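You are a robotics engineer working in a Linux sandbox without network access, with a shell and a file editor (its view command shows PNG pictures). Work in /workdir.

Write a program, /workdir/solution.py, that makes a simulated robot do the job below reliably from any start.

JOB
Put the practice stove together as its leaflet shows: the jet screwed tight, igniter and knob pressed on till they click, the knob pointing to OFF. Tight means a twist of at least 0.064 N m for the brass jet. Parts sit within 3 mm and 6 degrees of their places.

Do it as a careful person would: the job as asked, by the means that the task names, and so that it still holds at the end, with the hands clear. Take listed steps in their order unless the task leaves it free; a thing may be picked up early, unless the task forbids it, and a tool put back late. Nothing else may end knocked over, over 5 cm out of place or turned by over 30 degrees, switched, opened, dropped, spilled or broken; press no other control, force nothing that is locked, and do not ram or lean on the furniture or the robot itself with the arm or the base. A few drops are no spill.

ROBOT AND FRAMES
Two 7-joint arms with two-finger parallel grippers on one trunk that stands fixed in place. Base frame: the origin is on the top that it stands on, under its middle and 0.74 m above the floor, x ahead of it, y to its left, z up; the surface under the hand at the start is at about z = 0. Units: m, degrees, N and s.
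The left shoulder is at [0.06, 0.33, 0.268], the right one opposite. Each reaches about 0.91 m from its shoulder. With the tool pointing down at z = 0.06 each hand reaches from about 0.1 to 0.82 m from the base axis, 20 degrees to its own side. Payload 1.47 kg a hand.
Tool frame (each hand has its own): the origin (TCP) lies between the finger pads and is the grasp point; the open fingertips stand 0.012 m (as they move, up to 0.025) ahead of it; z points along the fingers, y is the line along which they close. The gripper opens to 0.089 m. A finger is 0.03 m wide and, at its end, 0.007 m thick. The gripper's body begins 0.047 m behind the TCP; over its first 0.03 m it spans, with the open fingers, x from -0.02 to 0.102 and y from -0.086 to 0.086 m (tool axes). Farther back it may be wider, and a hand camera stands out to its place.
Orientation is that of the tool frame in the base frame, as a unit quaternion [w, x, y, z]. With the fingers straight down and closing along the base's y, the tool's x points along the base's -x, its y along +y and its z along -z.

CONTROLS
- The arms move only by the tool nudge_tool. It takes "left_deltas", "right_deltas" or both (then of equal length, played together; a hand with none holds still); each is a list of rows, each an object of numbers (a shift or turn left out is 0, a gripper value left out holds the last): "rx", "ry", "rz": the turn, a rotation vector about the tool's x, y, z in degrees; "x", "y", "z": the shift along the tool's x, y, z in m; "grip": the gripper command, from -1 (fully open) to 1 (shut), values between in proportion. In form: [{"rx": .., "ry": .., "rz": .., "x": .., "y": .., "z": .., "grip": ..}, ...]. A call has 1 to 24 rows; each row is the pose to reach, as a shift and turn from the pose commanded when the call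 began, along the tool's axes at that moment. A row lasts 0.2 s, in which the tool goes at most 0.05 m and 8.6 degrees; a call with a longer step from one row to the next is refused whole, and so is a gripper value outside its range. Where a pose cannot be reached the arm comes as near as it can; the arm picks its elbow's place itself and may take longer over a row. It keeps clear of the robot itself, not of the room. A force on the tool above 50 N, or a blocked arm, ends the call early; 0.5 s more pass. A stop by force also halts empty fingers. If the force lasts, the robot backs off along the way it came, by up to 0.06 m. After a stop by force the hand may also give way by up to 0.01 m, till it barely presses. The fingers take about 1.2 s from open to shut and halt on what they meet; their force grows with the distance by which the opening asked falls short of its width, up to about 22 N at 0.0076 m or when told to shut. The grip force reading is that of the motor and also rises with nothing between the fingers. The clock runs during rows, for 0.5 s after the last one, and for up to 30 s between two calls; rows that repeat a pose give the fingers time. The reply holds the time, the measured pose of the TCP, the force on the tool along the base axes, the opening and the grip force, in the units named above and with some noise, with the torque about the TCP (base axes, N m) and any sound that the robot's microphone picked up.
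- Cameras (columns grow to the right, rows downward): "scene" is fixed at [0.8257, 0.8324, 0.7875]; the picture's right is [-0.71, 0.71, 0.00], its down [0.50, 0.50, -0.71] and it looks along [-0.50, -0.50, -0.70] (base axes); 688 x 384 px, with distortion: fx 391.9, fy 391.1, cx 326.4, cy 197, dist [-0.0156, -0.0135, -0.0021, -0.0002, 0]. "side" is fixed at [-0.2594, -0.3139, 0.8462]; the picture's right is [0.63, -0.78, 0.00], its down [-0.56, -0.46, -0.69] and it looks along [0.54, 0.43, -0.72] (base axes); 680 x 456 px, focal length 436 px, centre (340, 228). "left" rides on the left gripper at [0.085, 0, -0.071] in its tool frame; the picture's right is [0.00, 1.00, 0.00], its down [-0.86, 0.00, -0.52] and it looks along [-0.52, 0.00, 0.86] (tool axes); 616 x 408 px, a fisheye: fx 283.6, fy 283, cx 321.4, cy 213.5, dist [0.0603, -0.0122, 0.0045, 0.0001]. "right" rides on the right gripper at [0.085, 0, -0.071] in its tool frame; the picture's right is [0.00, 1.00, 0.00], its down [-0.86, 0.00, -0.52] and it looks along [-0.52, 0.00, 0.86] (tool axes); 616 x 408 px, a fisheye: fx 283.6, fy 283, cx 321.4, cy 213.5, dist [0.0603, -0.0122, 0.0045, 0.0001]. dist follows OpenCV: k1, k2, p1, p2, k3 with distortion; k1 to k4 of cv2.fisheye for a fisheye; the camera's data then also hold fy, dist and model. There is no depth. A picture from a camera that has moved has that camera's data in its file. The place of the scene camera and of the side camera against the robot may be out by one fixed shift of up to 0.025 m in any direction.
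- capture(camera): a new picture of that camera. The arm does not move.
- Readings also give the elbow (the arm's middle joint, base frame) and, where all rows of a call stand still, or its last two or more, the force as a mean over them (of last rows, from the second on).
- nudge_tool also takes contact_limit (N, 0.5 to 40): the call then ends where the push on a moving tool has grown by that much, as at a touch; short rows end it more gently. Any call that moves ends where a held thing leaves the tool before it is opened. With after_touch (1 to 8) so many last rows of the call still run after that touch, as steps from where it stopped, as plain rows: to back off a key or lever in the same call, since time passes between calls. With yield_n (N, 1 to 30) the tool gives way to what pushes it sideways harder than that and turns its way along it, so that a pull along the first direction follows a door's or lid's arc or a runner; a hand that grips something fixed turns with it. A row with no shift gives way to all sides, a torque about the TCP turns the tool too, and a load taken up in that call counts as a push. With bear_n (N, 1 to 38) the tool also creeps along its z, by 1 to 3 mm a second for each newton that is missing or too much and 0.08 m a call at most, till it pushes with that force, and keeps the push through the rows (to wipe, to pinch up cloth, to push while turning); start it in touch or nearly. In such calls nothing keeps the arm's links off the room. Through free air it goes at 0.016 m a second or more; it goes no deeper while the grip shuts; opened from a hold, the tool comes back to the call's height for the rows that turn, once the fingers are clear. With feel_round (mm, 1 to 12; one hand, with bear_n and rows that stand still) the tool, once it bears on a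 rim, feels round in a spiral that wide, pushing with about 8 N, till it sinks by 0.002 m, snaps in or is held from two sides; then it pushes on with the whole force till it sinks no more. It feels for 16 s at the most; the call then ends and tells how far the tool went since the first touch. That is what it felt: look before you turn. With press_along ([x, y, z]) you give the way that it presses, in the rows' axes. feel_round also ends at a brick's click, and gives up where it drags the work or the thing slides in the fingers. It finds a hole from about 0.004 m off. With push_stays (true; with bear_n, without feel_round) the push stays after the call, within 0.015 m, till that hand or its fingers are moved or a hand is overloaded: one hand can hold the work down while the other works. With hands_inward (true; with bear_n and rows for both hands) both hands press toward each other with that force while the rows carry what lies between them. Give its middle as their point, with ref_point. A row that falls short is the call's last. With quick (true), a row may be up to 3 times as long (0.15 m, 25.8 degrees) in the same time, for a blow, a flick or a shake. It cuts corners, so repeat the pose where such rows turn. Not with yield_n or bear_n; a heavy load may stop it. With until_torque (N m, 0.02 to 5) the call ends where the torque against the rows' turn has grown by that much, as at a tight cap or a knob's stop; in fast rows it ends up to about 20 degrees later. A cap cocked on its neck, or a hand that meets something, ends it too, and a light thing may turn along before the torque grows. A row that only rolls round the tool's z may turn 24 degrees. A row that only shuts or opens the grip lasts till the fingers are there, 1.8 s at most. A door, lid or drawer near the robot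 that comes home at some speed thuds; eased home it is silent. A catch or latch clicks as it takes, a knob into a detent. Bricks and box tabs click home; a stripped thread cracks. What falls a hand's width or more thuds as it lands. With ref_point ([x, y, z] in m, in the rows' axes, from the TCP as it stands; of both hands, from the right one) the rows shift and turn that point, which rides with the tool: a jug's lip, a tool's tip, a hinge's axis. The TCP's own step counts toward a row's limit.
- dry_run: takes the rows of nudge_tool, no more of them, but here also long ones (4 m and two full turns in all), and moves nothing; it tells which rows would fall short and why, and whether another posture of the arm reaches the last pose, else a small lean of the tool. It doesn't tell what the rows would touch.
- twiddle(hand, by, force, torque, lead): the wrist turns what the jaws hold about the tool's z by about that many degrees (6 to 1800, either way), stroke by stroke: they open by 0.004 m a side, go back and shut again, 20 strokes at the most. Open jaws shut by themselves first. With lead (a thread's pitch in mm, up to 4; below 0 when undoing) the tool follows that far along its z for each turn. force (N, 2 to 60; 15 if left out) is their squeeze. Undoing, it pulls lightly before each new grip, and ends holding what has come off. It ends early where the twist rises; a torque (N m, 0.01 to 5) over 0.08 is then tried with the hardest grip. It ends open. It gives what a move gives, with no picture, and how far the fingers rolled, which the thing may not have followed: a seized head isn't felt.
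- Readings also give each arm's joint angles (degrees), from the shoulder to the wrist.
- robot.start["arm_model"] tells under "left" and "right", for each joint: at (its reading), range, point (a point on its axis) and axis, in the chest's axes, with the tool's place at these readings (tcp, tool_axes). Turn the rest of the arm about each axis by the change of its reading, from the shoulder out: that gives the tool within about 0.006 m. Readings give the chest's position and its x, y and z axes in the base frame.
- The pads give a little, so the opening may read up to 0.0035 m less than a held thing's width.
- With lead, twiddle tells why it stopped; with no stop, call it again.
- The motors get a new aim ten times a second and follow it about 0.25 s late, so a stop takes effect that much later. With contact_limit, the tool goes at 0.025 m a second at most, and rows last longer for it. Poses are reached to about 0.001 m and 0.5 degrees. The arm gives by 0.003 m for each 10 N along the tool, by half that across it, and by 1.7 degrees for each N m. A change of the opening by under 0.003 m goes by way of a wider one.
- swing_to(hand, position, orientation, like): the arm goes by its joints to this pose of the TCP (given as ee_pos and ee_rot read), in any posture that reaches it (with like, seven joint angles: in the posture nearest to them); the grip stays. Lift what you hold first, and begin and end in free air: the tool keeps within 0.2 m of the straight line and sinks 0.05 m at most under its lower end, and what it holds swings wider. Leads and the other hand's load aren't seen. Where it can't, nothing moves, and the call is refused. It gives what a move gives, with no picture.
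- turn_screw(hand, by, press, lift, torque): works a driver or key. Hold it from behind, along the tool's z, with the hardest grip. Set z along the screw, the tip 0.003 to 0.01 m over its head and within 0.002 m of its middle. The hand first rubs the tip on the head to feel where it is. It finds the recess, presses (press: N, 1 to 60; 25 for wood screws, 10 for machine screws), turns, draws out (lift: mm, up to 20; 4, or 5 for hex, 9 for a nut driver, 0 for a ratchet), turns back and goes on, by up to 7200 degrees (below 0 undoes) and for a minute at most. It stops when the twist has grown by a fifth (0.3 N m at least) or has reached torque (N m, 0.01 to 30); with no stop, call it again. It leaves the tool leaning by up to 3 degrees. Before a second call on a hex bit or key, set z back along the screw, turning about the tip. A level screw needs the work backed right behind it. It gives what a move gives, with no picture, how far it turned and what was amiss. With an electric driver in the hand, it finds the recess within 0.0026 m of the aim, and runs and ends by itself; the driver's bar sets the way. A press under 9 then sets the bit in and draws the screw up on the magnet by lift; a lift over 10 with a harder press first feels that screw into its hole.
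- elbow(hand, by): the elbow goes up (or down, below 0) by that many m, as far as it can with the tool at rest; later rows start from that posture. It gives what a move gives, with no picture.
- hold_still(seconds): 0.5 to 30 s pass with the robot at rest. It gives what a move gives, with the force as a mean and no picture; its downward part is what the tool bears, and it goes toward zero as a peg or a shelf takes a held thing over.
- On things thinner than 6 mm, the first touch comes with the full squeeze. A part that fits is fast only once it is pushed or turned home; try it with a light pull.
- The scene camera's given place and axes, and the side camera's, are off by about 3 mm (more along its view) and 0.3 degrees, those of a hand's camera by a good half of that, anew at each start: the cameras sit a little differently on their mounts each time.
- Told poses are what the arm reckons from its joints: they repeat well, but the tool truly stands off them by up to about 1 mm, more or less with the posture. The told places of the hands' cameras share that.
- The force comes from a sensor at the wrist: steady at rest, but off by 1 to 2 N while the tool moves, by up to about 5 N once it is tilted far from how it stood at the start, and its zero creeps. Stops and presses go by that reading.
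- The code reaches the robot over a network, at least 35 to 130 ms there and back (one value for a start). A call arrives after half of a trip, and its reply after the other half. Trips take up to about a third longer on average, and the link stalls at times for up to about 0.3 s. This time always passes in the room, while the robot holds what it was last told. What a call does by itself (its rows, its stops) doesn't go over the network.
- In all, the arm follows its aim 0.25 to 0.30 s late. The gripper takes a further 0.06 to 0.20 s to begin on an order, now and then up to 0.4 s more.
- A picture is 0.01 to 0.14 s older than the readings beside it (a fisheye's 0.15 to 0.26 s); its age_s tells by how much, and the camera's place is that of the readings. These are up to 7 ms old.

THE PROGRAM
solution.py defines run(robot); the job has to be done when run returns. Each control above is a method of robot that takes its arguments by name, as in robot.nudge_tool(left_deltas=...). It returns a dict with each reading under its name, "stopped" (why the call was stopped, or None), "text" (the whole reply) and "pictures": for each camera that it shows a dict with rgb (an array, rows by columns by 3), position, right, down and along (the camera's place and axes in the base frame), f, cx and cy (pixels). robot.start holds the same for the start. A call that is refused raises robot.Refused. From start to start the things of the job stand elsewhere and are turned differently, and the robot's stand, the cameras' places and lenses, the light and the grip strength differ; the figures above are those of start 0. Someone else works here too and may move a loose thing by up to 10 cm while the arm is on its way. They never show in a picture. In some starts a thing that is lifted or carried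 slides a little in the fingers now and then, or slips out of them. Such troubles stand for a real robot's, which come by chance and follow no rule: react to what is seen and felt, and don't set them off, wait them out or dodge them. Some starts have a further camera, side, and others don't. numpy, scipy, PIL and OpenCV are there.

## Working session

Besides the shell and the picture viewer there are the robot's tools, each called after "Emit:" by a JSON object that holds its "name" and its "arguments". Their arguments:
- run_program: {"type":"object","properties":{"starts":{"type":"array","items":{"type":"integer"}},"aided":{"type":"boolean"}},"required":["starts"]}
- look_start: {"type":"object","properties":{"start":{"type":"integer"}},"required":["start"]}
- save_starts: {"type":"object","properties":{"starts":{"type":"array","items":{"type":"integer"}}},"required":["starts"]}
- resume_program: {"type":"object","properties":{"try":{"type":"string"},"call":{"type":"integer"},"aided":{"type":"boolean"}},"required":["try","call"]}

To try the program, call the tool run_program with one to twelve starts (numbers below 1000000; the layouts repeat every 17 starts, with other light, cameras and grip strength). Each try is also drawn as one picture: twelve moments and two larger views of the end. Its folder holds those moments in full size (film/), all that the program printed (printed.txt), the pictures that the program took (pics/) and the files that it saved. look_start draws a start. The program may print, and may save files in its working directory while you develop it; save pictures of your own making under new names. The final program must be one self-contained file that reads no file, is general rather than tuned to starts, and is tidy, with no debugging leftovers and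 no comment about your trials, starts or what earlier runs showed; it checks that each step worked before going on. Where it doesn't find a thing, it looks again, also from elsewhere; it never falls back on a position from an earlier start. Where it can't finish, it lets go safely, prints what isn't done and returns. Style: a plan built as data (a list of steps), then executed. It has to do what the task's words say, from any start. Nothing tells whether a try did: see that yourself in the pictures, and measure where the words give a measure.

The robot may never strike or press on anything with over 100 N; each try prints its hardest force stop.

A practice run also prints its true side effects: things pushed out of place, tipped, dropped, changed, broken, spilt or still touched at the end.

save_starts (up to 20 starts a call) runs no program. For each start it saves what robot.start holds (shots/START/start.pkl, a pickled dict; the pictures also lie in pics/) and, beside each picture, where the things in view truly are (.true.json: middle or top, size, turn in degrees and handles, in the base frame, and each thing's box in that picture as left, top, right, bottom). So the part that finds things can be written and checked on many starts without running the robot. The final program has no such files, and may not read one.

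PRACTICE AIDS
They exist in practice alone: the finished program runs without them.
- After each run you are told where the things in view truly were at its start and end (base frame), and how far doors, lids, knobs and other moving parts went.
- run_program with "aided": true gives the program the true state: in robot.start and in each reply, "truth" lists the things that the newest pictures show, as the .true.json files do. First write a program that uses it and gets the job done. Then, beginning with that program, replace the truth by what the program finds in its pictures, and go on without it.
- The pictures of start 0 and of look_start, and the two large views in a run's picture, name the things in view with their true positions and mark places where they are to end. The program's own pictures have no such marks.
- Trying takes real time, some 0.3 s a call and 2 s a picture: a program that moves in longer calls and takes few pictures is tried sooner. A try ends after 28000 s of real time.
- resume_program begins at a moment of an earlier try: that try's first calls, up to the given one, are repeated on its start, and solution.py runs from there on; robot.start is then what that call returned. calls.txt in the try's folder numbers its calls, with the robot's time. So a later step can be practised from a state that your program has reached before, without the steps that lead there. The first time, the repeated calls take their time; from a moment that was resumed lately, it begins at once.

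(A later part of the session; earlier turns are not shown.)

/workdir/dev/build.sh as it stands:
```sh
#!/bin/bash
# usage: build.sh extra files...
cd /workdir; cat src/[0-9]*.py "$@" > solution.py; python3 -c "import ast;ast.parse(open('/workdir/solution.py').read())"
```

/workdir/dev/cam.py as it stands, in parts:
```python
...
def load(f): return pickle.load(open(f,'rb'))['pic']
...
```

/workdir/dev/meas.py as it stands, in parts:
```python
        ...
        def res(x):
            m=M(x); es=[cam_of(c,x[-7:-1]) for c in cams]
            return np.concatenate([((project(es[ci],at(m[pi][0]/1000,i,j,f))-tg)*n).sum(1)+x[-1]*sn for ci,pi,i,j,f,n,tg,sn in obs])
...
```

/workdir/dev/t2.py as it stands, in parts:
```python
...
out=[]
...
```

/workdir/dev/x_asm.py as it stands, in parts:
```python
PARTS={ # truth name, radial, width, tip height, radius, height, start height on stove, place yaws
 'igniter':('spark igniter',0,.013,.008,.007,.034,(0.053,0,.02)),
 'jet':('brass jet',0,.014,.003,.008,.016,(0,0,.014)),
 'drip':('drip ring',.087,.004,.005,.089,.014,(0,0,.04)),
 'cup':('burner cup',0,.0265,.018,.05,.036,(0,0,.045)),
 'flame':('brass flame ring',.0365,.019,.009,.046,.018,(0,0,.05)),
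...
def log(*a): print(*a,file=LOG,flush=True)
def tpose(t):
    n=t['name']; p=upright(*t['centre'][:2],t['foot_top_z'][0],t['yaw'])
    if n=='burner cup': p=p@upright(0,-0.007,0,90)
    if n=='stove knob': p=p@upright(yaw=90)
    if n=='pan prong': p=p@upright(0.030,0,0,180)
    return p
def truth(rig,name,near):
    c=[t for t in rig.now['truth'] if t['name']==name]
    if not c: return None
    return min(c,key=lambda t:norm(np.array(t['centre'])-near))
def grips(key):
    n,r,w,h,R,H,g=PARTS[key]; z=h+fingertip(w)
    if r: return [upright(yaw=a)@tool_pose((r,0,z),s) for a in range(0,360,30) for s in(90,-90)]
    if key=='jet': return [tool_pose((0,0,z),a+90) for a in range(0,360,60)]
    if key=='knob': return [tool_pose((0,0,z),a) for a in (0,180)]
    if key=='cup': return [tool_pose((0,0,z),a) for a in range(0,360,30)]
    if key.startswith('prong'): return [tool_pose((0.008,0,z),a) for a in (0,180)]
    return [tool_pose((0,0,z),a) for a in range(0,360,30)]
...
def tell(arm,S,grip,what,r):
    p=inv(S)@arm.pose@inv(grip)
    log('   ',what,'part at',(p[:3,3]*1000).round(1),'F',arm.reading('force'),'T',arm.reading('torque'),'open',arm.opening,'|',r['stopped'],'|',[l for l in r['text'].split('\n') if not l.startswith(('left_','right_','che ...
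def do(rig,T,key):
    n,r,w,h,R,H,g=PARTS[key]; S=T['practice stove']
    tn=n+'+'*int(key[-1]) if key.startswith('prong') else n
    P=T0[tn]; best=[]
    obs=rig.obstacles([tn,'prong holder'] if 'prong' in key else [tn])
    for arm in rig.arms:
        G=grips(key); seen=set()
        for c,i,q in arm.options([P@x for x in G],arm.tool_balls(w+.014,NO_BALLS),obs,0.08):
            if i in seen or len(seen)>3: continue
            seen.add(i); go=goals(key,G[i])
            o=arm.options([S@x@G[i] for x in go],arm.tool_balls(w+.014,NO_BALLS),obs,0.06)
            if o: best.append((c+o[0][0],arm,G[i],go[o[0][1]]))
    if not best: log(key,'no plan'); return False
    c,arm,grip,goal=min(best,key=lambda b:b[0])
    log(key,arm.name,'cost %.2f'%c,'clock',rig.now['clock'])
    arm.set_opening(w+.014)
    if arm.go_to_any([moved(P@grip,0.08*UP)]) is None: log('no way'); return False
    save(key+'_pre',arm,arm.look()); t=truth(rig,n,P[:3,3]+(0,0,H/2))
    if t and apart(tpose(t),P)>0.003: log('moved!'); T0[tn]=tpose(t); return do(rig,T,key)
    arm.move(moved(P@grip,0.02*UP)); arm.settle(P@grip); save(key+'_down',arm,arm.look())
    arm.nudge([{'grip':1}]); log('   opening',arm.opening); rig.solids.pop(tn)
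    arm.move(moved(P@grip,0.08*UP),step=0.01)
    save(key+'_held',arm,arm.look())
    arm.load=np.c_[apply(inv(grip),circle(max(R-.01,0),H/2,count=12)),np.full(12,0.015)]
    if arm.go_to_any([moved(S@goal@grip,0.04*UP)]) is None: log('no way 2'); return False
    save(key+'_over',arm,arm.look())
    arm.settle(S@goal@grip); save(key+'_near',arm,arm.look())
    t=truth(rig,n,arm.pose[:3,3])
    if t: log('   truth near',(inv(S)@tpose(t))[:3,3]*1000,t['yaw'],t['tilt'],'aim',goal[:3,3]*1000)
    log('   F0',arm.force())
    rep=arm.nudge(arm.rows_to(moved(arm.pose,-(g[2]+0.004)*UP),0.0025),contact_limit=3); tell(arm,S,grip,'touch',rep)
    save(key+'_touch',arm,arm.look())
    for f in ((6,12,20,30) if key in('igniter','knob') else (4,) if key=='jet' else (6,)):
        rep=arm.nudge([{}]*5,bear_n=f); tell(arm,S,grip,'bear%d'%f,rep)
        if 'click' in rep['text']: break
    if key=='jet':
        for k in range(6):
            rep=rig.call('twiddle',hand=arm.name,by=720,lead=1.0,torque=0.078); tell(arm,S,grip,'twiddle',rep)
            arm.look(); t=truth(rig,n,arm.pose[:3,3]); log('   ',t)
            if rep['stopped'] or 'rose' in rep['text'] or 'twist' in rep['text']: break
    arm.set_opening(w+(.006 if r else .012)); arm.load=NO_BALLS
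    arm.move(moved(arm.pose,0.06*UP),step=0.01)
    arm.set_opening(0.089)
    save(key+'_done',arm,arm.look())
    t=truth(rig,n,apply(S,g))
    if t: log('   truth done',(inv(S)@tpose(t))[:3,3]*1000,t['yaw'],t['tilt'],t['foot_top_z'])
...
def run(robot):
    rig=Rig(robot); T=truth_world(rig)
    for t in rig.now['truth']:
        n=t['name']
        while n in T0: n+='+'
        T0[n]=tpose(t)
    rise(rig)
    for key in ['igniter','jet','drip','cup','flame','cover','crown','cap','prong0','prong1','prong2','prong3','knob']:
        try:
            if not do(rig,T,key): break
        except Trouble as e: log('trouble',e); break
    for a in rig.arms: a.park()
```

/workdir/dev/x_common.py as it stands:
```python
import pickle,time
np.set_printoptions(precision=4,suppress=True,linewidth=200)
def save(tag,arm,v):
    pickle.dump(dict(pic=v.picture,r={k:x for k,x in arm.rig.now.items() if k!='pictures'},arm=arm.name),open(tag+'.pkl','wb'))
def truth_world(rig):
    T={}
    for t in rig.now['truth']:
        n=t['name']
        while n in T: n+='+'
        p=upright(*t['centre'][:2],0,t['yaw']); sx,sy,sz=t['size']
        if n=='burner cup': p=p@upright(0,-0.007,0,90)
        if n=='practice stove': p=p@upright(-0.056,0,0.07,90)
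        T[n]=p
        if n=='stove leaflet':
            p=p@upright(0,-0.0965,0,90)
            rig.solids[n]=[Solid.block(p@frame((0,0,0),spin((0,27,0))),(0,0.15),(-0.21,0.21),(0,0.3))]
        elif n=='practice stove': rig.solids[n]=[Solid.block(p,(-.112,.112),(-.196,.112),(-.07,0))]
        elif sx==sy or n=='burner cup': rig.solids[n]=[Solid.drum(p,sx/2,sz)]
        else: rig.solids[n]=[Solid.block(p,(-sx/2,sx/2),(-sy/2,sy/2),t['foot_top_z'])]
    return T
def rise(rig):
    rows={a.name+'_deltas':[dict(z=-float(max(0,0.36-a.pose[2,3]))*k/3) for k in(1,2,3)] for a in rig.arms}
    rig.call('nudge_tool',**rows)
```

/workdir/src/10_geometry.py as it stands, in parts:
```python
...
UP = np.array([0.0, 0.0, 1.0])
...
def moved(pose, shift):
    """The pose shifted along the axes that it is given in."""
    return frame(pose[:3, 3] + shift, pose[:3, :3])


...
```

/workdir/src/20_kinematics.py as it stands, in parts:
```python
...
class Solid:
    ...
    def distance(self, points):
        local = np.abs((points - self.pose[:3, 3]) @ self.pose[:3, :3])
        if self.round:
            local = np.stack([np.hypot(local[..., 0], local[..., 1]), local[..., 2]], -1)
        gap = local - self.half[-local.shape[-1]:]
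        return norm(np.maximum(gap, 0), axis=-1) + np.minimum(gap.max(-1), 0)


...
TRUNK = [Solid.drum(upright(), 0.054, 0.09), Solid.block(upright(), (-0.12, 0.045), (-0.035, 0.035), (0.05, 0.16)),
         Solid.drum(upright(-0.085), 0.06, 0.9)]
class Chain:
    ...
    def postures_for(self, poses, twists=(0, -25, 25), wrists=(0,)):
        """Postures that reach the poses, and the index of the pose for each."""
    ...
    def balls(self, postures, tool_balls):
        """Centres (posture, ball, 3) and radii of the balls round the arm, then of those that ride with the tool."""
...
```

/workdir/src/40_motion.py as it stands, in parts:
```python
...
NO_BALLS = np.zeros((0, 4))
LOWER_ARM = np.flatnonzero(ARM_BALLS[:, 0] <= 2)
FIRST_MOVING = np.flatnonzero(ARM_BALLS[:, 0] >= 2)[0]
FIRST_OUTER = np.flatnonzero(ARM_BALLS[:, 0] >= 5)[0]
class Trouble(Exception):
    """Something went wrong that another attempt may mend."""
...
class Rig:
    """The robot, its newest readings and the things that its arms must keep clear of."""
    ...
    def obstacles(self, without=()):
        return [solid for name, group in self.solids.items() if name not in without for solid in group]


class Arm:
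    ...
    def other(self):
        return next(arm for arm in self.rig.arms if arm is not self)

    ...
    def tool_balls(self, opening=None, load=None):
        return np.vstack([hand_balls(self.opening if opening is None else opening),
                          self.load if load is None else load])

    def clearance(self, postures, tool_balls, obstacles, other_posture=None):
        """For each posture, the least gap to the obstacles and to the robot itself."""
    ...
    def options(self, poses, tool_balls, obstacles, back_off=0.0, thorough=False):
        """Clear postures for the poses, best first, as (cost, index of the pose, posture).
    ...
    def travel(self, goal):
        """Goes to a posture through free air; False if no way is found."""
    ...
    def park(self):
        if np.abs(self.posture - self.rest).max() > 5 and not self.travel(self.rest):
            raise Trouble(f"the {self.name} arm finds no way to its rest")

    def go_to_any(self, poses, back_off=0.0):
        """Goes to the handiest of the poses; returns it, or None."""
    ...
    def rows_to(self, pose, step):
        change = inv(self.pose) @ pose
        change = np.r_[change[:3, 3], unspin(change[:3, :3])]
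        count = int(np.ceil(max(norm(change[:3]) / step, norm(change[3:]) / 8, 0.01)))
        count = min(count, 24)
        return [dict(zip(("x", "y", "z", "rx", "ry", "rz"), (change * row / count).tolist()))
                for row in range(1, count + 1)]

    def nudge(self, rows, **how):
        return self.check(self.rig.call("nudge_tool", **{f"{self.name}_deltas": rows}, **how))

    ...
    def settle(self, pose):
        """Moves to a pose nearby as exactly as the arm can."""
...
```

View /workdir/v/sv.png

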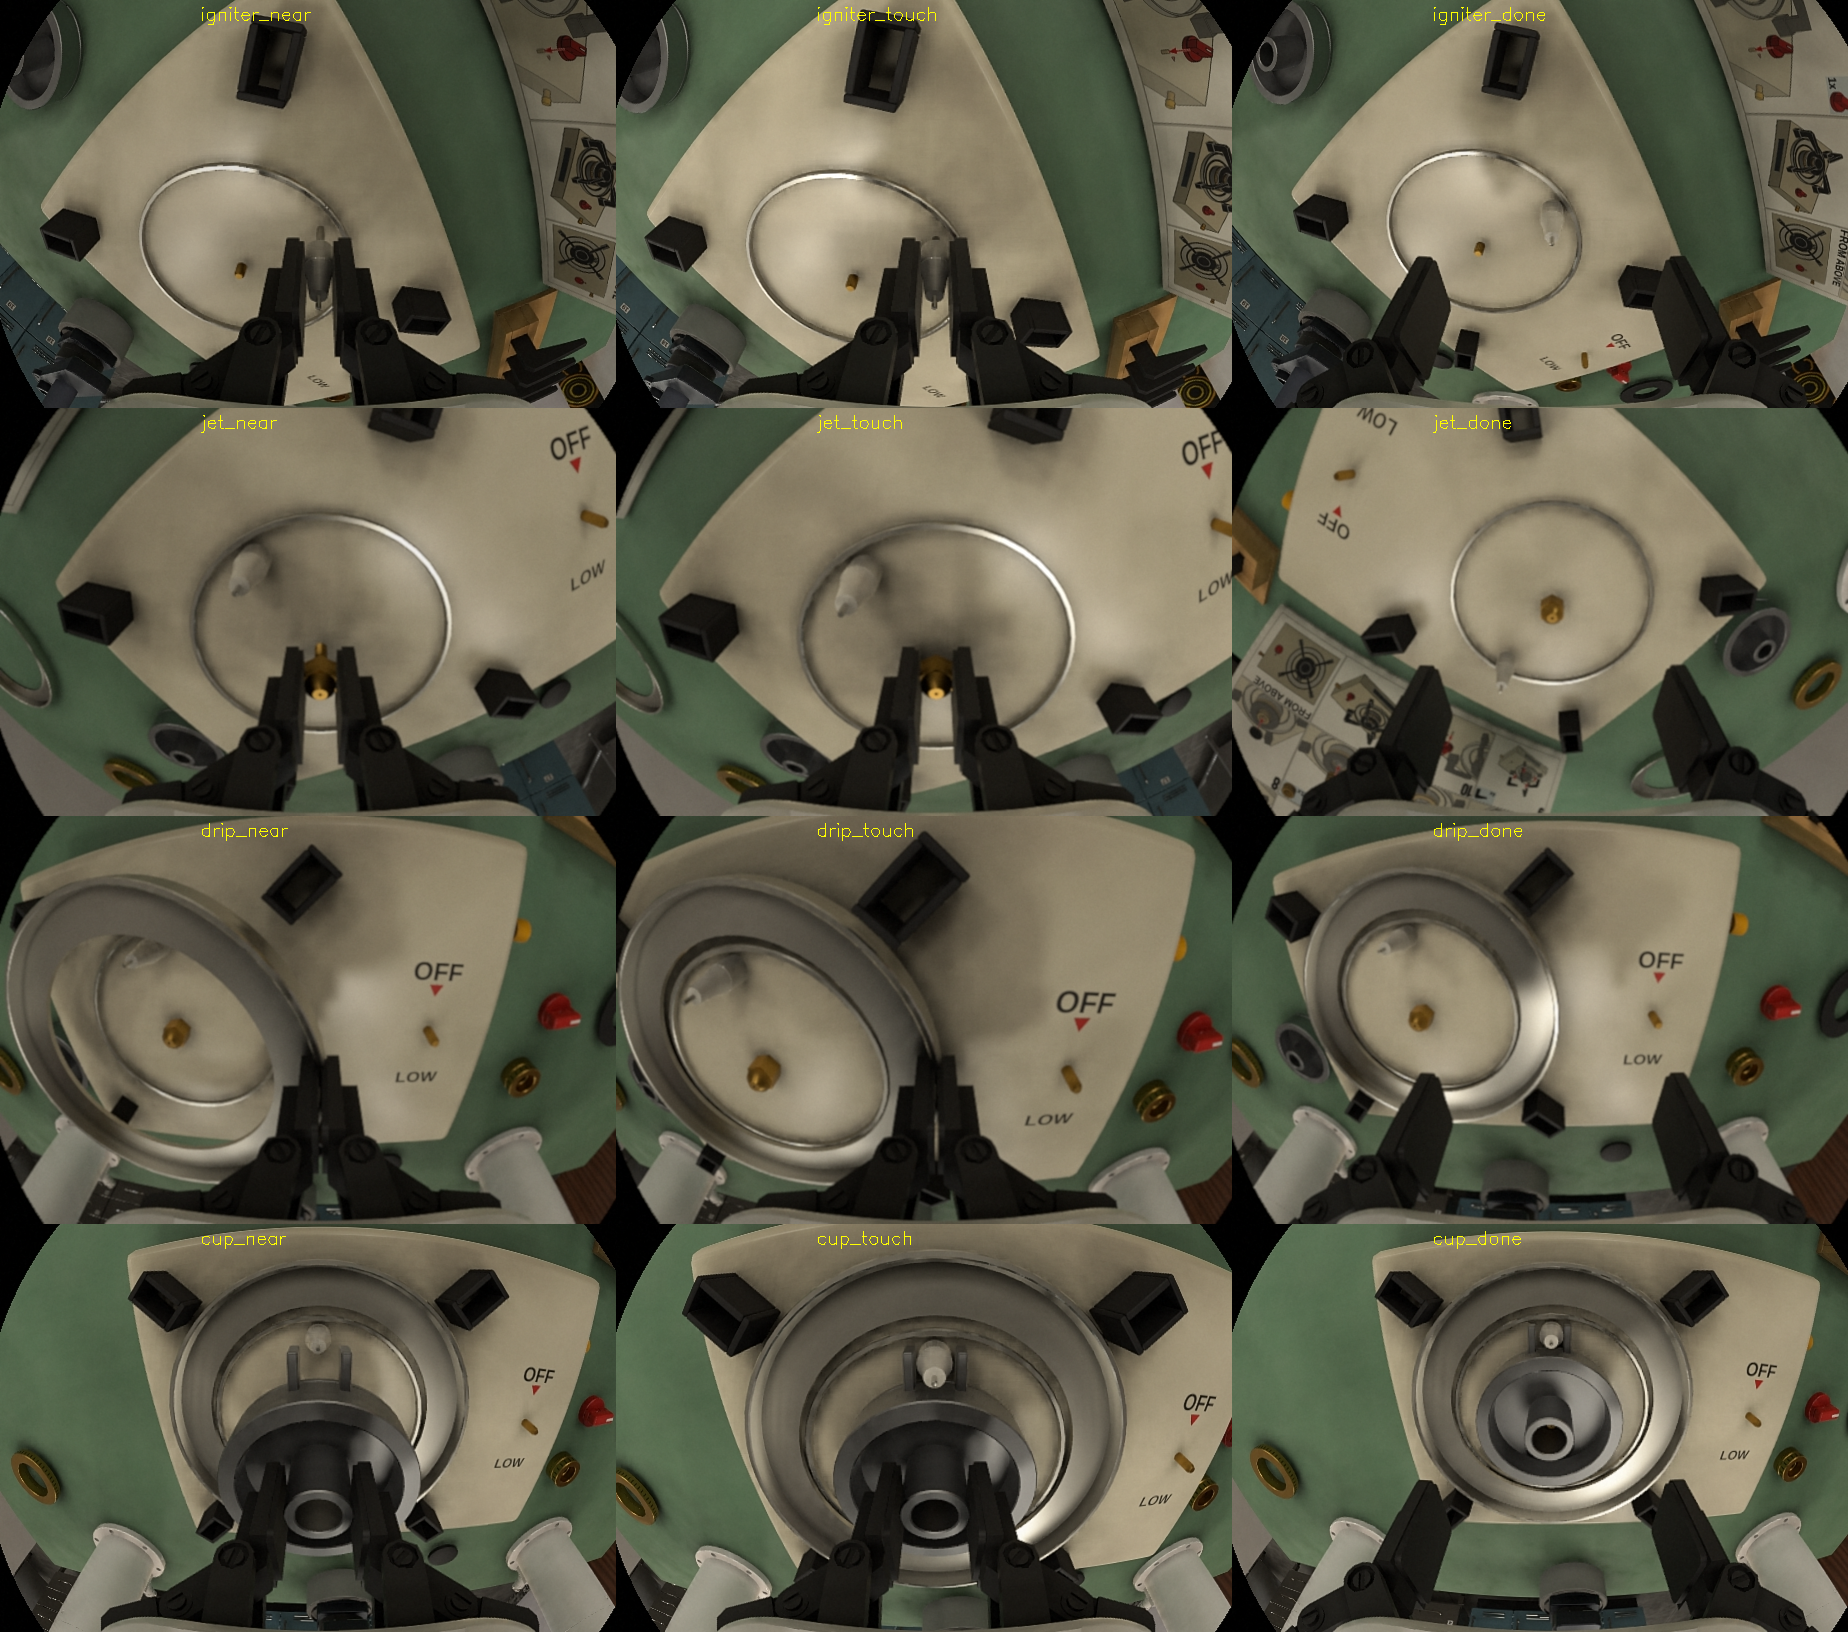

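```bash
cd /workdir/dev; cat t2.py; cat > off.py <<'E'
import pickle,glob,json,sys,os,time
def boot(*extra):
    g={}
    for f in sorted(glob.glob('/workdir/src/[0-9]*.py'))+list(extra): exec(compile(open(f).read(),f,'exec'),g)
    return g
class Fake:
    class Refused(Exception): pass
    def __init__(s,start): s.start=start
def shot(s):
    st=pickle.load(open(f'/workdir/shots/{s}/start.pkl','rb')); T=[]
    for f in glob.glob(f'/workdir/shots/{s}/pics/*.true.json'):
        d=json.load(open(f)); d=d if isinstance(d,list) else d.get('things',d)
        for t in d:
            if not any(t['name']==u['name'] and t['centre']==u['centre'] for u in T): T.append(t)
    st['truth']=T
    return Fake(st)
E
cat > t3.py <<'E'
from off import *
os.chdir('/tmp')
globals().update(boot('/workdir/dev/x_common.py','/workdir/dev/x_asm.py'))
for s in range(17):
    rig=Rig(shot(s)); T=truth_world(rig); out=[]
    for key in ['igniter','jet','drip','cup','flame','cover','crown','cap','knob']:
        n,r,w,h,R,H,g=PARTS[key]; P=tpose(truth(rig,n,np.zeros(3))); res=[]
        for th in(False,True):
            for arm in rig.arms:
                res.append(len(arm.options([P@x for x in grips(key)],arm.tool_balls(w+.014,NO_BALLS),rig.obstacles([n]),0.08,th)))
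            if sum(res): break
        if len(res)>2: out.append(f'{key}{P[:2,3].round(2)} {res}')
    print(s,out)
E
python3 t3.py
```

```text
from meas import *
exec(open('/workdir/src/20_kinematics.py').read())
rng={0:(-.26,-.11),1:(-.11,.07),2:(-.07,.2),3:(.18,.36),4:(.22,.47),5:(.45,.70),6:(.57,.72)}
out=[]
for link,(z0,z1) in rng.items():
    G=np.stack(np.meshgrid(np.arange(-.16,.161,.008),np.arange(-.16,.161,.008),np.arange(z0,z1,.008),indexing='ij'),-1)
    bad=np.zeros(G.shape[:3]); cnt=bad.copy()
    for s in range(17):
        st=pickle.load(open(f'/workdir/shots/{s}/start.pkl','rb'))
        for cn in('side','scene'):
            c=st['pictures'][cn]; f=c['rgb'].astype(float); bg=(f[...,1]>1.12*f[...,0])|(f.mean(2)<85)
            for n in('left',):
                ch=Chain(st,n); T=ch.links(np.array([st[n+'_joint angles']]))[0,link]
                P=apply(T,G+ch.shoulder); uv=project(c,P).round().astype(int)
                d=P-c['position']
                ok=(d@c['along']>0.6*norm(d,axis=-1))&(uv>=0).all(-1)&(uv[...,0]<f.shape[1])&(uv[...,1]<f.shape[0])
                cnt+=ok; bad[ok]+=bg[uv[ok][:,1],uv[ok][:,0]]
    keep=(bad<0.1*cnt)&(cnt>5)
    print('link',link)
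    for k in range(0,G.shape[2],4):
        P=G[:,:,k][keep[:,:,k]]
        if len(P): print('  z %.3f x %.3f %.3f y %.3f %.3f'%(P[0,2],P[:,0].min(),P[:,0].max(),P[:,1].min(),P[:,1].max()))
0 ['jet[0.16 0.2 ] [0, 0, 1, 0]', 'cup[0.24 0.42] [0, 0, 0, 0]', 'knob[0.12 0.22] [0, 0, 4, 0]']
1 ['jet[-0.    0.24] [0, 0, 0, 0]', 'crown[ 0.02 -0.2 ] [0, 0, 0, 12]', 'cap[ 0.14 -0.4 ] [0, 0, 0, 0]']
2 ['igniter[0.14 0.4 ] [0, 0, 0, 0]', 'jet[0.13 0.24] [0, 0, 0, 0]', 'knob[ 0.09 -0.23] [0, 0, 0, 0]']
3 ['knob[ 0.19 -0.31] [0, 0, 0, 4]']
4 ['igniter[0.16 0.27] [0, 0, 8, 0]', 'jet[0.14 0.41] [0, 0, 4, 0]', 'crown[ 0.23 -0.37] [0, 0, 0, 11]']
5 []
6 []
7 ['igniter[0.2  0.28] [0, 0, 7, 0]', 'cover[ 0.01 -0.19] [0, 0, 0, 11]']
8 ['cap[ 0.2  -0.33] [0, 0, 16, 8]', 'knob[ 0.1 -0.2] [0, 0, 0, 4]']
9 ['jet[0.13 0.2 ] [0, 0, 4, 0]', 'flame[0.16 0.48] [0, 0, 29, 0]']
10 []
11 ['cup[0.07 0.51] [0, 0, 12, 0]']
12 ['cap[ 0.19 -0.25] [0, 0, 0, 9]', 'knob[ 0.27 -0.41] [0, 0, 0, 6]']
13 ['igniter[0.15 0.39] [0, 0, 0, 0]', 'jet[0.23 0.41] [0, 0, 0, 0]', 'knob[ 0.07 -0.16] [0, 0, 0, 1]']
14 ['flame[0.17 0.47] [0, 0, 27, 0]', 'cap[ 0.19 -0.29] [0, 0, 0, 32]']
15 ['crown[ 0.09 -0.2 ] [0, 0, 0, 18]']
16 ['flame[0.21 0.44] [0, 0, 24, 0]']
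```

```bash
cd /workdir/dev; cat > t4.py <<'E'
from off import *
os.chdir('/tmp')
globals().update(boot('/workdir/dev/x_common.py','/workdir/dev/x_asm.py'))
for s,key in [(0,'cup'),(0,'jet'),(13,'jet'),(13,'igniter'),(2,'jet'),(2,'knob'),(1,'jet'),(1,'cap'),(9,'jet'),(16,'flame')]:
    rig=Rig(shot(s)); T=truth_world(rig)
    n,r,w,h,R,H,g=PARTS[key]; P=tpose(truth(rig,n,np.zeros(3)))
    print(s,key,P[:2,3])
    for arm in rig.arms:
        for rise_ in (0,0.08):
          poses=[moved(P@x,rise_*UP) for x in grips(key)]
          for kinds in (((0,-25,25),(0,)),((0,-25,25,-55,55,-90,90),(0,90,-90,170))):
            q,i=arm.chain.postures_for(poses,*kinds)
            if not len(q): print('  ',arm.name,rise_,'no IK'); continue
            tb=arm.tool_balls(w+.014,NO_BALLS)
            gap=arm.clearance(q,tb,rig.obstacles([n]),arm.other.rest); k=gap.argmax()
            C,Rr=arm.chain.balls(q[k:k+1],tb); C=C[0]; O,Ro=arm.other.chain.balls(arm.other.rest[None],arm.other.tool_balls()); O=O[0]
            d={}
            for nm,gr in list(rig.solids.items())+[('trunk',TRUNK)]:
                if nm!=n: d[nm]=min(((x.distance(C)-Rr)[FIRST_MOVING:].min(),(x.distance(C)-Rr)[FIRST_MOVING:].argmin()+FIRST_MOVING) for x in gr)
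            D=norm(C[:,None]-O,axis=2)-Rr[:,None]-Ro; D[:FIRST_MOVING]=9; d['other']=(D.min(),np.unravel_index(D.argmin(),D.shape))
            D=norm(C[:,None]-C[LOWER_ARM],axis=2)-Rr[:,None]-Rr[LOWER_ARM]; D[:FIRST_OUTER]=9; d['self']=(D.min(),np.unravel_index(D.argmin(),D.shape))
            m=min(d,key=lambda a:d[a][0])
            print('  ',arm.name,rise_,len(q),'gap %.3f'%gap[k],q[k].round(),m,np.round(d[m][0],3),np.array(d[m][1]))
print(arm.chain.limits.T)
E
python3 t4.py
```

```text
0 cup [0.2396 0.419 ]
   left 0 no IK
   left 0 no IK
   left 0.08 34 gap 0.050 [ -6. -58. -25. 175. -24.  63. 115.] self 0.055 [21 13]
   left 0.08 137 gap 0.070 [ 46. -30. -55. 153. 148. -51. 110.] practice stove 0.07 47
   right 0 no IK
   right 0 no IK
   right 0.08 no IK
   right 0.08 no IK
0 jet [0.165 0.201]
   left 0 no IK
   left 0 5 gap 0.015 [110.  -4. -55. 160. 171. -22.  55.] practice stove 0.015 40
   left 0.08 no IK
   left 0.08 34 gap 0.032 [ 83. -21. -25. 158. 167. -42.  61.] practice stove 0.032 45
   right 0 18 gap 0.001 [102.  33. -25. 111.  21.  41.  73.] other 0.006 [27 10]
   right 0 141 gap 0.001 [102.  33. -25. 111.  21.  41.  73.] other 0.006 [27 10]
   right 0.08 18 gap -0.000 [ 79.  21.   0. 110.  -0.  49. 147.] other 0.005 [29 10]
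   right 0.08 129 gap -0.000 [127.  34. -55. 108.  34.  56. 124.] trunk 0.002 19
13 jet [0.233 0.41 ]
   left 0 no IK
   left 0 12 gap 0.035 [  55.   11.  -90.  157. -153.  -25.  160.] burner cup 0.035 54
   left 0.08 no IK
   left 0.08 55 gap 0.080 [  5. -15. -25. 153. 171. -41. 148.] brass flame ring 0.08 57
   right 0 no IK
   right 0 no IK
   right 0.08 no IK
   right 0.08 no IK
13 igniter [0.148 0.392]
   left 0 no IK
   left 0 44 gap -0.001 [  1. -17. -25. 172. 162. -24. -27.] self 0.004 [41  4]
   left 0.08 no IK
   left 0.08 46 gap -0.002 [  8. -40. -25. 169. 159. -50. -18.] self 0.003 [41  6]
   right 0 no IK
   right 0 no IK
   right 0.08 no IK
   right 0.08 no IK
2 jet [0.13  0.237]
   left 0 no IK
   left 0 22 gap 0.006 [ 87. -13. -25. 170. 165. -22. 167.] practice stove 0.01 64
   left 0.08 no IK
   left 0.08 22 gap 0.000 [  94.  -36.  -25.  167.  160.  -47. -122.] self 0.005 [34  7]
   right 0 16 gap -0.048 [105.  38. -25. 103.  22.  44.  38.] other -0.043 [27 10]
   right 0 139 gap -0.048 [105.  38. -25. 103.  22.  44.  38.] other -0.043 [27 10]
   right 0.08 16 gap -0.049 [105.  29. -25. 101.  15.  53. 162.] other -0.044 [29 10]
   right 0.08 92 gap -0.049 [105.  29. -25. 101.  15.  53. 162.] other -0.044 [29 10]
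2 knob [ 0.09  -0.231]
   left 0 6 gap -0.061 [ 64.  35.  25. 106. -20.  44. -57.] other -0.056 [27 11]
   left 0 45 gap -0.061 [ 29.  87.  90. 100. -87.  89. -28.] other -0.056 [27 11]
   left 0.08 6 gap -0.065 [ 65.  26.  25. 103. -14.  53. -61.] other -0.06 [28 11]
   left 0.08 40 gap -0.065 [ 29.  72.  90.  98. -73.  88. -31.] other -0.06 [28 11]
   right 0 no IK
   right 0 8 gap -0.004 [111. -20. -25. 173. 161. -26. -99.] self 0.001 [40  4]
   right 0.08 no IK
   right 0.08 8 gap -0.005 [119. -43. -25. 169. 159. -53. -90.] self -0.0 [31  9]
1 jet [-0.004  0.238]
   left 0 no IK
   left 0 20 gap -0.002 [ 159.  -14.  -25.  171.  164.  -22. -127.] self 0.003 [34  5]
   left 0.08 no IK
   left 0.08 20 gap -0.002 [ 167.  -37.  -25.  168.  160.  -48. -117.] self 0.003 [34  7]
   right 0 17 gap -0.019 [ 74.  38.  25. 103. -22.  44.  88.] other -0.014 [27 11]
   right 0 137 gap -0.019 [ 84.  79.  55.  36. 125. -80. -89.] other -0.014 [27 11]
   right 0.08 17 gap -0.058 [ 75.  29.  25. 101. -15.  53.  83.] other -0.053 [27 12]
   right 0.08 91 gap -0.058 [ 75.  29.  25. 101. -15.  53.  83.] other -0.053 [27 12]
1 cap [ 0.135 -0.405]
   left 0 no IK
   left 0 no IK
   left 0.08 no IK
   left 0.08 no IK
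   right 0 no IK
   right 0 48 gap 0.001 [ -9. -16. -25. 173. 163. -23. 162.] self 0.006 [30  6]
   right 0.08 no IK
   right 0.08 44 gap -0.000 [ -1. -40. -25. 169. 159. -49. -98.] self 0.005 [31  8]
9 jet [0.133 0.198]
   left 0 no IK
   left 0 10 gap 0.028 [126. -11. -55. 165. 157. -23. 126.] practice stove 0.031 37
   left 0.08 no IK
   left 0.08 34 gap 0.038 [  96.  -25.  -25.  161.  165.  -43. -123.] self 0.043 [34  7]
   right 0 17 gap -0.014 [106.  32. -25. 113.  20.  40.  95.] other -0.009 [27 10]
   right 0 149 gap -0.014 [106.  32. -25. 113.  20.  40.  95.] other -0.009 [27 10]
   right 0.08 17 gap -0.015 [ 59.  22.  25. 111. -12.  49.  -3.] other -0.01 [29 10]
   right 0.08 137 gap -0.015 [ 82.  20.   0. 112.  -0.  48. -11.] other -0.01 [29 10]
16 flame [0.207 0.438]
   left 0 no IK
   left 0 130 gap 0.043 [  38.    5.  -90.  156. -168.  -25.  146.] self 0.076 [34  5]
   left 0.08 28 gap 0.055 [-15. -50. -25. 173. -23.  56. 101.] self 0.06 [21 13]
   left 0.08 222 gap 0.098 [ 36. -20. -55. 149. 157. -45. -91.] self 0.103 [64  6]
   right 0 no IK
   right 0 no IK
   right 0.08 no IK
   right 0.08 no IK
[[-175. -116. -175.   -3. -175.  -95. -175.]
 [ 175.  118.  175.  181.  175.  178.  175.]]
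```

```bash
cd /workdir; python3 - <<'E'
s=open('dev/x_asm.py').read()
s=s.replace("arm.tool_balls(w+.014,NO_BALLS),obs,0.08):","arm.tool_balls(w+.014,NO_BALLS),obs,0.08,True):")
s=s.replace("""    rep=arm.nudge(arm.rows_to(moved(arm.pose,-(g[2]""","""    if t and r:
        e=(S@goal)[:3,3]-np.array(t['centre']); e[2]=0; grip=inv(S@goal)@moved(S@goal@grip,e); arm.settle(S@goal@grip)
    rep=arm.nudge(arm.rows_to(moved(arm.pose,-(g[2]""")
s=s.replace("if 'click' in rep['text']: break","if 'snap' in rep['text']: break")
s=s.replace("(6,12,20,30) if key in('igniter','knob')","(4,7,10,14,20) if key in('igniter','knob')")
s=s.replace("'|',r['stopped'],'|',[l for l in r['text'].split('\\n') if not l.startswith(('left_','right_','chest','clock','truth'))][:4]","'|',(r['stopped'] or '')[:70],'|',[l[:80] for l in r['text'].split('\\n') if not l.startswith(('left','right','chest','clock','truth','stopped','head'))][:4]")
s=s.replace("lead=1.0,torque=0.078","lead=1.25,torque=TQ").replace("T0={}","T0={}; TQ=0.1")
s=s.replace("            if not do(rig,T,key): break","            do(rig,T,key)")
s=s.replace("    if not best: log(key,'no plan'); return False","    if not best: raise Trouble(key+' no plan')")
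s=s.replace("    if arm.go_to_any([moved(P@grip,0.08*UP)]) is None: log('no way'); return False","""    sol=rig.solids.pop(tn); hold=rig.solids.pop('prong holder'); arm.other.park(); o=arm.options([P@grip],arm.tool_balls(),rig.obstacles(),0.08,True); rig.solids[tn]=sol; rig.solids['prong holder']=hold
    if not any(arm.travel(q) for c,i,q in o[:4]): raise Trouble('no way')""")
s=s.replace("log('no way 2'); return False","raise Trouble('no way 2')")
open('dev/x_asm.py','w').write(s)
E
dev/build.sh dev/x_common.py dev/x_asm.py
```

```text
(no output)
```

Emit:
{"name": "run_program", "arguments": {"starts": [5,6,9,16], "aided": true}}

```text
start 5: the program ran to its end; ended at 307 s after 189 calls; force stops 0; side effects: none; picture: runs/012_start5/film.png
truly, at the start (base frame, m): drip ring middle [0.398, 0.58, 0.007], turned -101.0 degrees; burner cup middle [0.32, 0.334, 0.018], turned 13.0 degrees; brass flame ring middle [0.143, 0.517, 0.009], turned 98.0 degrees; flame ring cover middle [0.196, -0.2, 0.006], turned -86.0 degrees; brass crown middle [0.485, -0.012, 0.011], turned 33.0 degrees; crown cap middle [0.376, -0.454, 0.007], turned -20.0 degrees; pan prong middle [0.476, -0.163, 0.044], turned -178.0 degrees; pan prong middle [0.478, -0.213, 0.044], turned -178.0 degrees; pan prong middle [0.48, -0.263, 0.044], turned -178.0 degrees; pan prong middle [0.482, -0.313, 0.044], turned -178.0 degrees; brass jet middle [0.096, 0.143, 0.008], turned -58.0 degrees; spark igniter middle [0.216, 0.321, 0.017], turned 129.0 degrees; stove knob middle [0.124, 0.012, 0.014], turned 99.0 degrees; practice stove middle [0.32, 0.074, 0.047], turned -90.0 degrees; prong holder middle [0.473, -0.238, 0.018], turned -88.0 degrees; stove leaflet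 middle [0.635, 0.126, 0.133], turned -89.0 degrees
truly, at the end (base frame, m): drip ring middle [0.321, 0.13, 0.08], turned -149.0 degrees; burner cup middle [0.327, 0.13, 0.088], turned -90.0 degrees; brass flame ring middle [0.048, 0.522, 0.009], turned 94.0 degrees; flame ring cover middle [0.196, -0.2, 0.006], turned -86.0 degrees; brass crown middle [0.485, -0.012, 0.011], turned 33.0 degrees; crown cap middle [0.376, -0.454, 0.007], turned -20.0 degrees; pan prong middle [0.476, -0.163, 0.044], turned -178.0 degrees; pan prong middle [0.478, -0.213, 0.044], turned -178.0 degrees; pan prong middle [0.48, -0.263, 0.044], turned -178.0 degrees; pan prong middle [0.482, -0.313, 0.044], turned -178.0 degrees; brass jet middle [0.32, 0.13, 0.078], turned 152.0 degrees; spark igniter middle [0.373, 0.13, 0.087], turned -62.0 degrees; stove knob middle [0.124, 0.012, 0.014], turned 99.0 degrees; prong holder middle [0.473, -0.238, 0.018], turned -88.0 degrees

start 6: the program ran to its end; ended at 57 s after 43 calls; force stops 0; side effects: none; picture: runs/012_start6/film.png
truly, at the start (base frame, m): drip ring middle [0.447, 0.488, 0.007], turned -162.0 degrees; burner cup middle [0.27, 0.33, 0.018], turned 4.0 degrees; brass flame ring middle [0.185, 0.49, 0.009], turned 176.0 degrees; flame ring cover middle [0.352, -0.219, 0.006], turned 119.0 degrees; brass crown middle [0.097, -0.149, 0.011], turned 90.0 degrees; crown cap middle [0.187, -0.22, 0.007], turned 148.0 degrees; pan prong middle [0.488, -0.155, 0.044], turned -175.0 degrees; pan prong middle [0.493, -0.204, 0.044], turned -175.0 degrees; pan prong middle [0.497, -0.254, 0.044], turned -175.0 degrees; pan prong middle [0.501, -0.304, 0.044], turned -175.0 degrees; brass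 jet middle [0.471, 0.143, 0.008], turned 39.0 degrees; spark igniter middle [0.34, 0.328, 0.017], turned 177.0 degrees; stove knob middle [0.184, -0.143, 0.014], turned 178.0 degrees; practice stove middle [0.32, 0.075, 0.047], turned -90.0 degrees; stove leaflet middle [0.63, 0.105, 0.133], turned -90.0 degrees; prong holder middle [0.489, -0.23, 0.018], turned -85.0 degrees
truly, at the end (base frame, m): drip ring middle [0.447, 0.488, 0.007], turned -162.0 degrees; burner cup middle [0.27, 0.33, 0.018], turned 4.0 degrees; brass flame ring middle [0.185, 0.49, 0.009], turned 176.0 degrees; flame ring cover middle [0.352, -0.219, 0.006], turned 119.0 degrees; brass crown middle [0.097, -0.149, 0.011], turned 90.0 degrees; crown cap middle [0.187, -0.22, 0.007], turned 148.0 degrees; pan prong middle [0.488, -0.155, 0.044], turned -175.0 degrees; pan prong middle [0.493, -0.204, 0.044], turned -175.0 degrees; pan prong middle [0.497, -0.254, 0.044], turned -175.0 degrees; pan prong middle [0.501, -0.304, 0.044], turned -175.0 degrees; brass jet middle [0.471, 0.143, 0.008], turned 39.0 degrees; spark igniter middle [0.373, 0.13, 0.087], turned -148.0 degrees; stove knob middle [0.184, -0.143, 0.014], turned 178.0 degrees; prong holder middle [0.489, -0.23, 0.018], turned -85.0 degrees

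start 9: the program crashed; ended at 74 s after 69 calls; force stops 0; side effects: ring jet is still touched; picture: runs/012_start9/film.png
truly, at the start (base frame, m): drip ring middle [0.464, 0.519, 0.007], turned -164.0 degrees; burner cup middle [0.276, 0.36, 0.018], turned -14.0 degrees; brass flame ring middle [0.165, 0.484, 0.009], turned 2.0 degrees; flame ring cover middle [0.076, -0.134, 0.006], turned 0.0 degrees; brass crown middle [0.379, -0.17, 0.011], turned -141.0 degrees; crown cap middle [0.302, -0.283, 0.007], turned 114.0 degrees; pan prong middle [0.523, -0.172, 0.044], turned 176.0 degrees; pan prong middle [0.52, -0.222, 0.044], turned 176.0 degrees; pan prong middle [0.517, -0.272, 0.044], turned 176.0 degrees; pan prong middle [0.513, -0.322, 0.044], turned 176.0 degrees; brass jet middle [0.133, 0.198, 0.008], turned -57.0 degrees; spark igniter middle [0.308, 0.273, 0.017], turned 143.0 degrees; stove knob middle [0.175, -0.18, 0.014], turned 9.0 degrees; prong holder middle [0.512, -0.246, 0.018], turned -94.0 degrees; practice stove middle [0.32, 0.074, 0.047], turned -90.0 degrees; stove leaflet middle [0.614, 0.107, 0.133], turned -86.0 degrees
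truly, at the end (base frame, m): drip ring middle [0.464, 0.519, 0.007], turned -164.0 degrees; burner cup middle [0.276, 0.36, 0.018], turned -14.0 degrees; brass flame ring middle [0.165, 0.484, 0.009], turned 2.0 degrees; flame ring cover middle [0.076, -0.134, 0.006], turned 0.0 degrees; brass crown middle [0.379, -0.17, 0.011], turned -141.0 degrees; crown cap middle [0.302, -0.283, 0.007], turned 114.0 degrees; pan prong middle [0.523, -0.172, 0.044], turned 176.0 degrees; pan prong middle [0.52, -0.222, 0.044], turned 176.0 degrees; pan prong middle [0.517, -0.272, 0.044], turned 176.0 degrees; pan prong middle [0.513, -0.322, 0.044], turned 176.0 degrees; brass jet middle [0.288, -0.005, 0.219], turned -118.0 degrees; stove knob middle [0.175, -0.18, 0.014], turned 9.0 degrees; practice stove middle [0.32, 0.074, 0.047], turned -90.0 degrees; stove leaflet middle [0.614, 0.107, 0.133], turned -86.0 degrees; prong holder middle [0.512, -0.246, 0.018], turned -94.0 degrees
Traceback (most recent call last):
  File "solution.py", line 605, in run
    for a in rig.arms: a.park()
                       ~~~~~~^^
  File "solution.py", line 424, in park
    raise Trouble(f"the {self.name} arm finds no way to its rest")
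<run_path>.Trouble: the left arm finds no way to its rest

start 16: the program ran to its end; ended at 679 s after 482 calls; force stops 0; side effects: none; picture: runs/012_start16/film.png
truly, at the start (base frame, m): drip ring middle [0.463, 0.41, 0.007], turned 79.0 degrees; burner cup middle [0.241, 0.251, 0.018], turned 18.0 degrees; brass flame ring middle [0.207, 0.438, 0.009], turned 59.0 degrees; flame ring cover middle [0.309, -0.41, 0.006], turned 88.0 degrees; brass crown middle [0.225, -0.272, 0.011], turned -163.0 degrees; crown cap middle [0.079, -0.14, 0.007], turned -147.0 degrees; pan prong middle [0.515, -0.258, 0.044], turned 171.0 degrees; pan prong middle [0.507, -0.308, 0.044], turned 171.0 degrees; pan prong middle [0.5, -0.357, 0.044], turned 171.0 degrees; pan prong middle [0.492, -0.406, 0.044], turned 171.0 degrees; brass jet middle [0.166, -0.103, 0.008], turned 15.0 degrees; spark igniter middle [0.105, 0.014, 0.017], turned -71.0 degrees; stove knob middle [0.302, -0.287, 0.014], turned -171.0 degrees; prong holder middle [0.497, -0.331, 0.018], turned -99.0 degrees; stove leaflet middle [0.625, 0.002, 0.133], turned -88.0 degrees; practice stove middle [0.32, -0.026, 0.047], turned -90.0 degrees
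truly, at the end (base frame, m): drip ring middle [0.32, 0.03, 0.077], turned -32.0 degrees; burner cup middle [0.327, 0.031, 0.088], turned -90.0 degrees; brass flame ring middle [0.321, 0.03, 0.097], turned -59.0 degrees; flame ring cover middle [0.319, 0.031, 0.109], turned -179.0 degrees; brass crown middle [0.319, 0.032, 0.11], turned 120.0 degrees; crown cap middle [0.039, -0.21, 0.007], turned -151.0 degrees; pan prong middle [0.377, 0.087, 0.106], turned 45.0 degrees; pan prong middle [0.264, 0.087, 0.106], turned 135.0 degrees; pan prong middle [0.263, -0.027, 0.106], turned -135.0 degrees; pan prong middle [0.371, -0.021, 0.108], turned -45.0 degrees; brass jet middle [0.32, 0.03, 0.078], turned -169.0 degrees; spark igniter middle [0.373, 0.03, 0.087], turned -54.0 degrees; stove knob middle [0.32, -0.12, 0.086], turned -90.0 degrees; prong holder middle [0.495, -0.331, 0.018], turned -99.0 degrees
```

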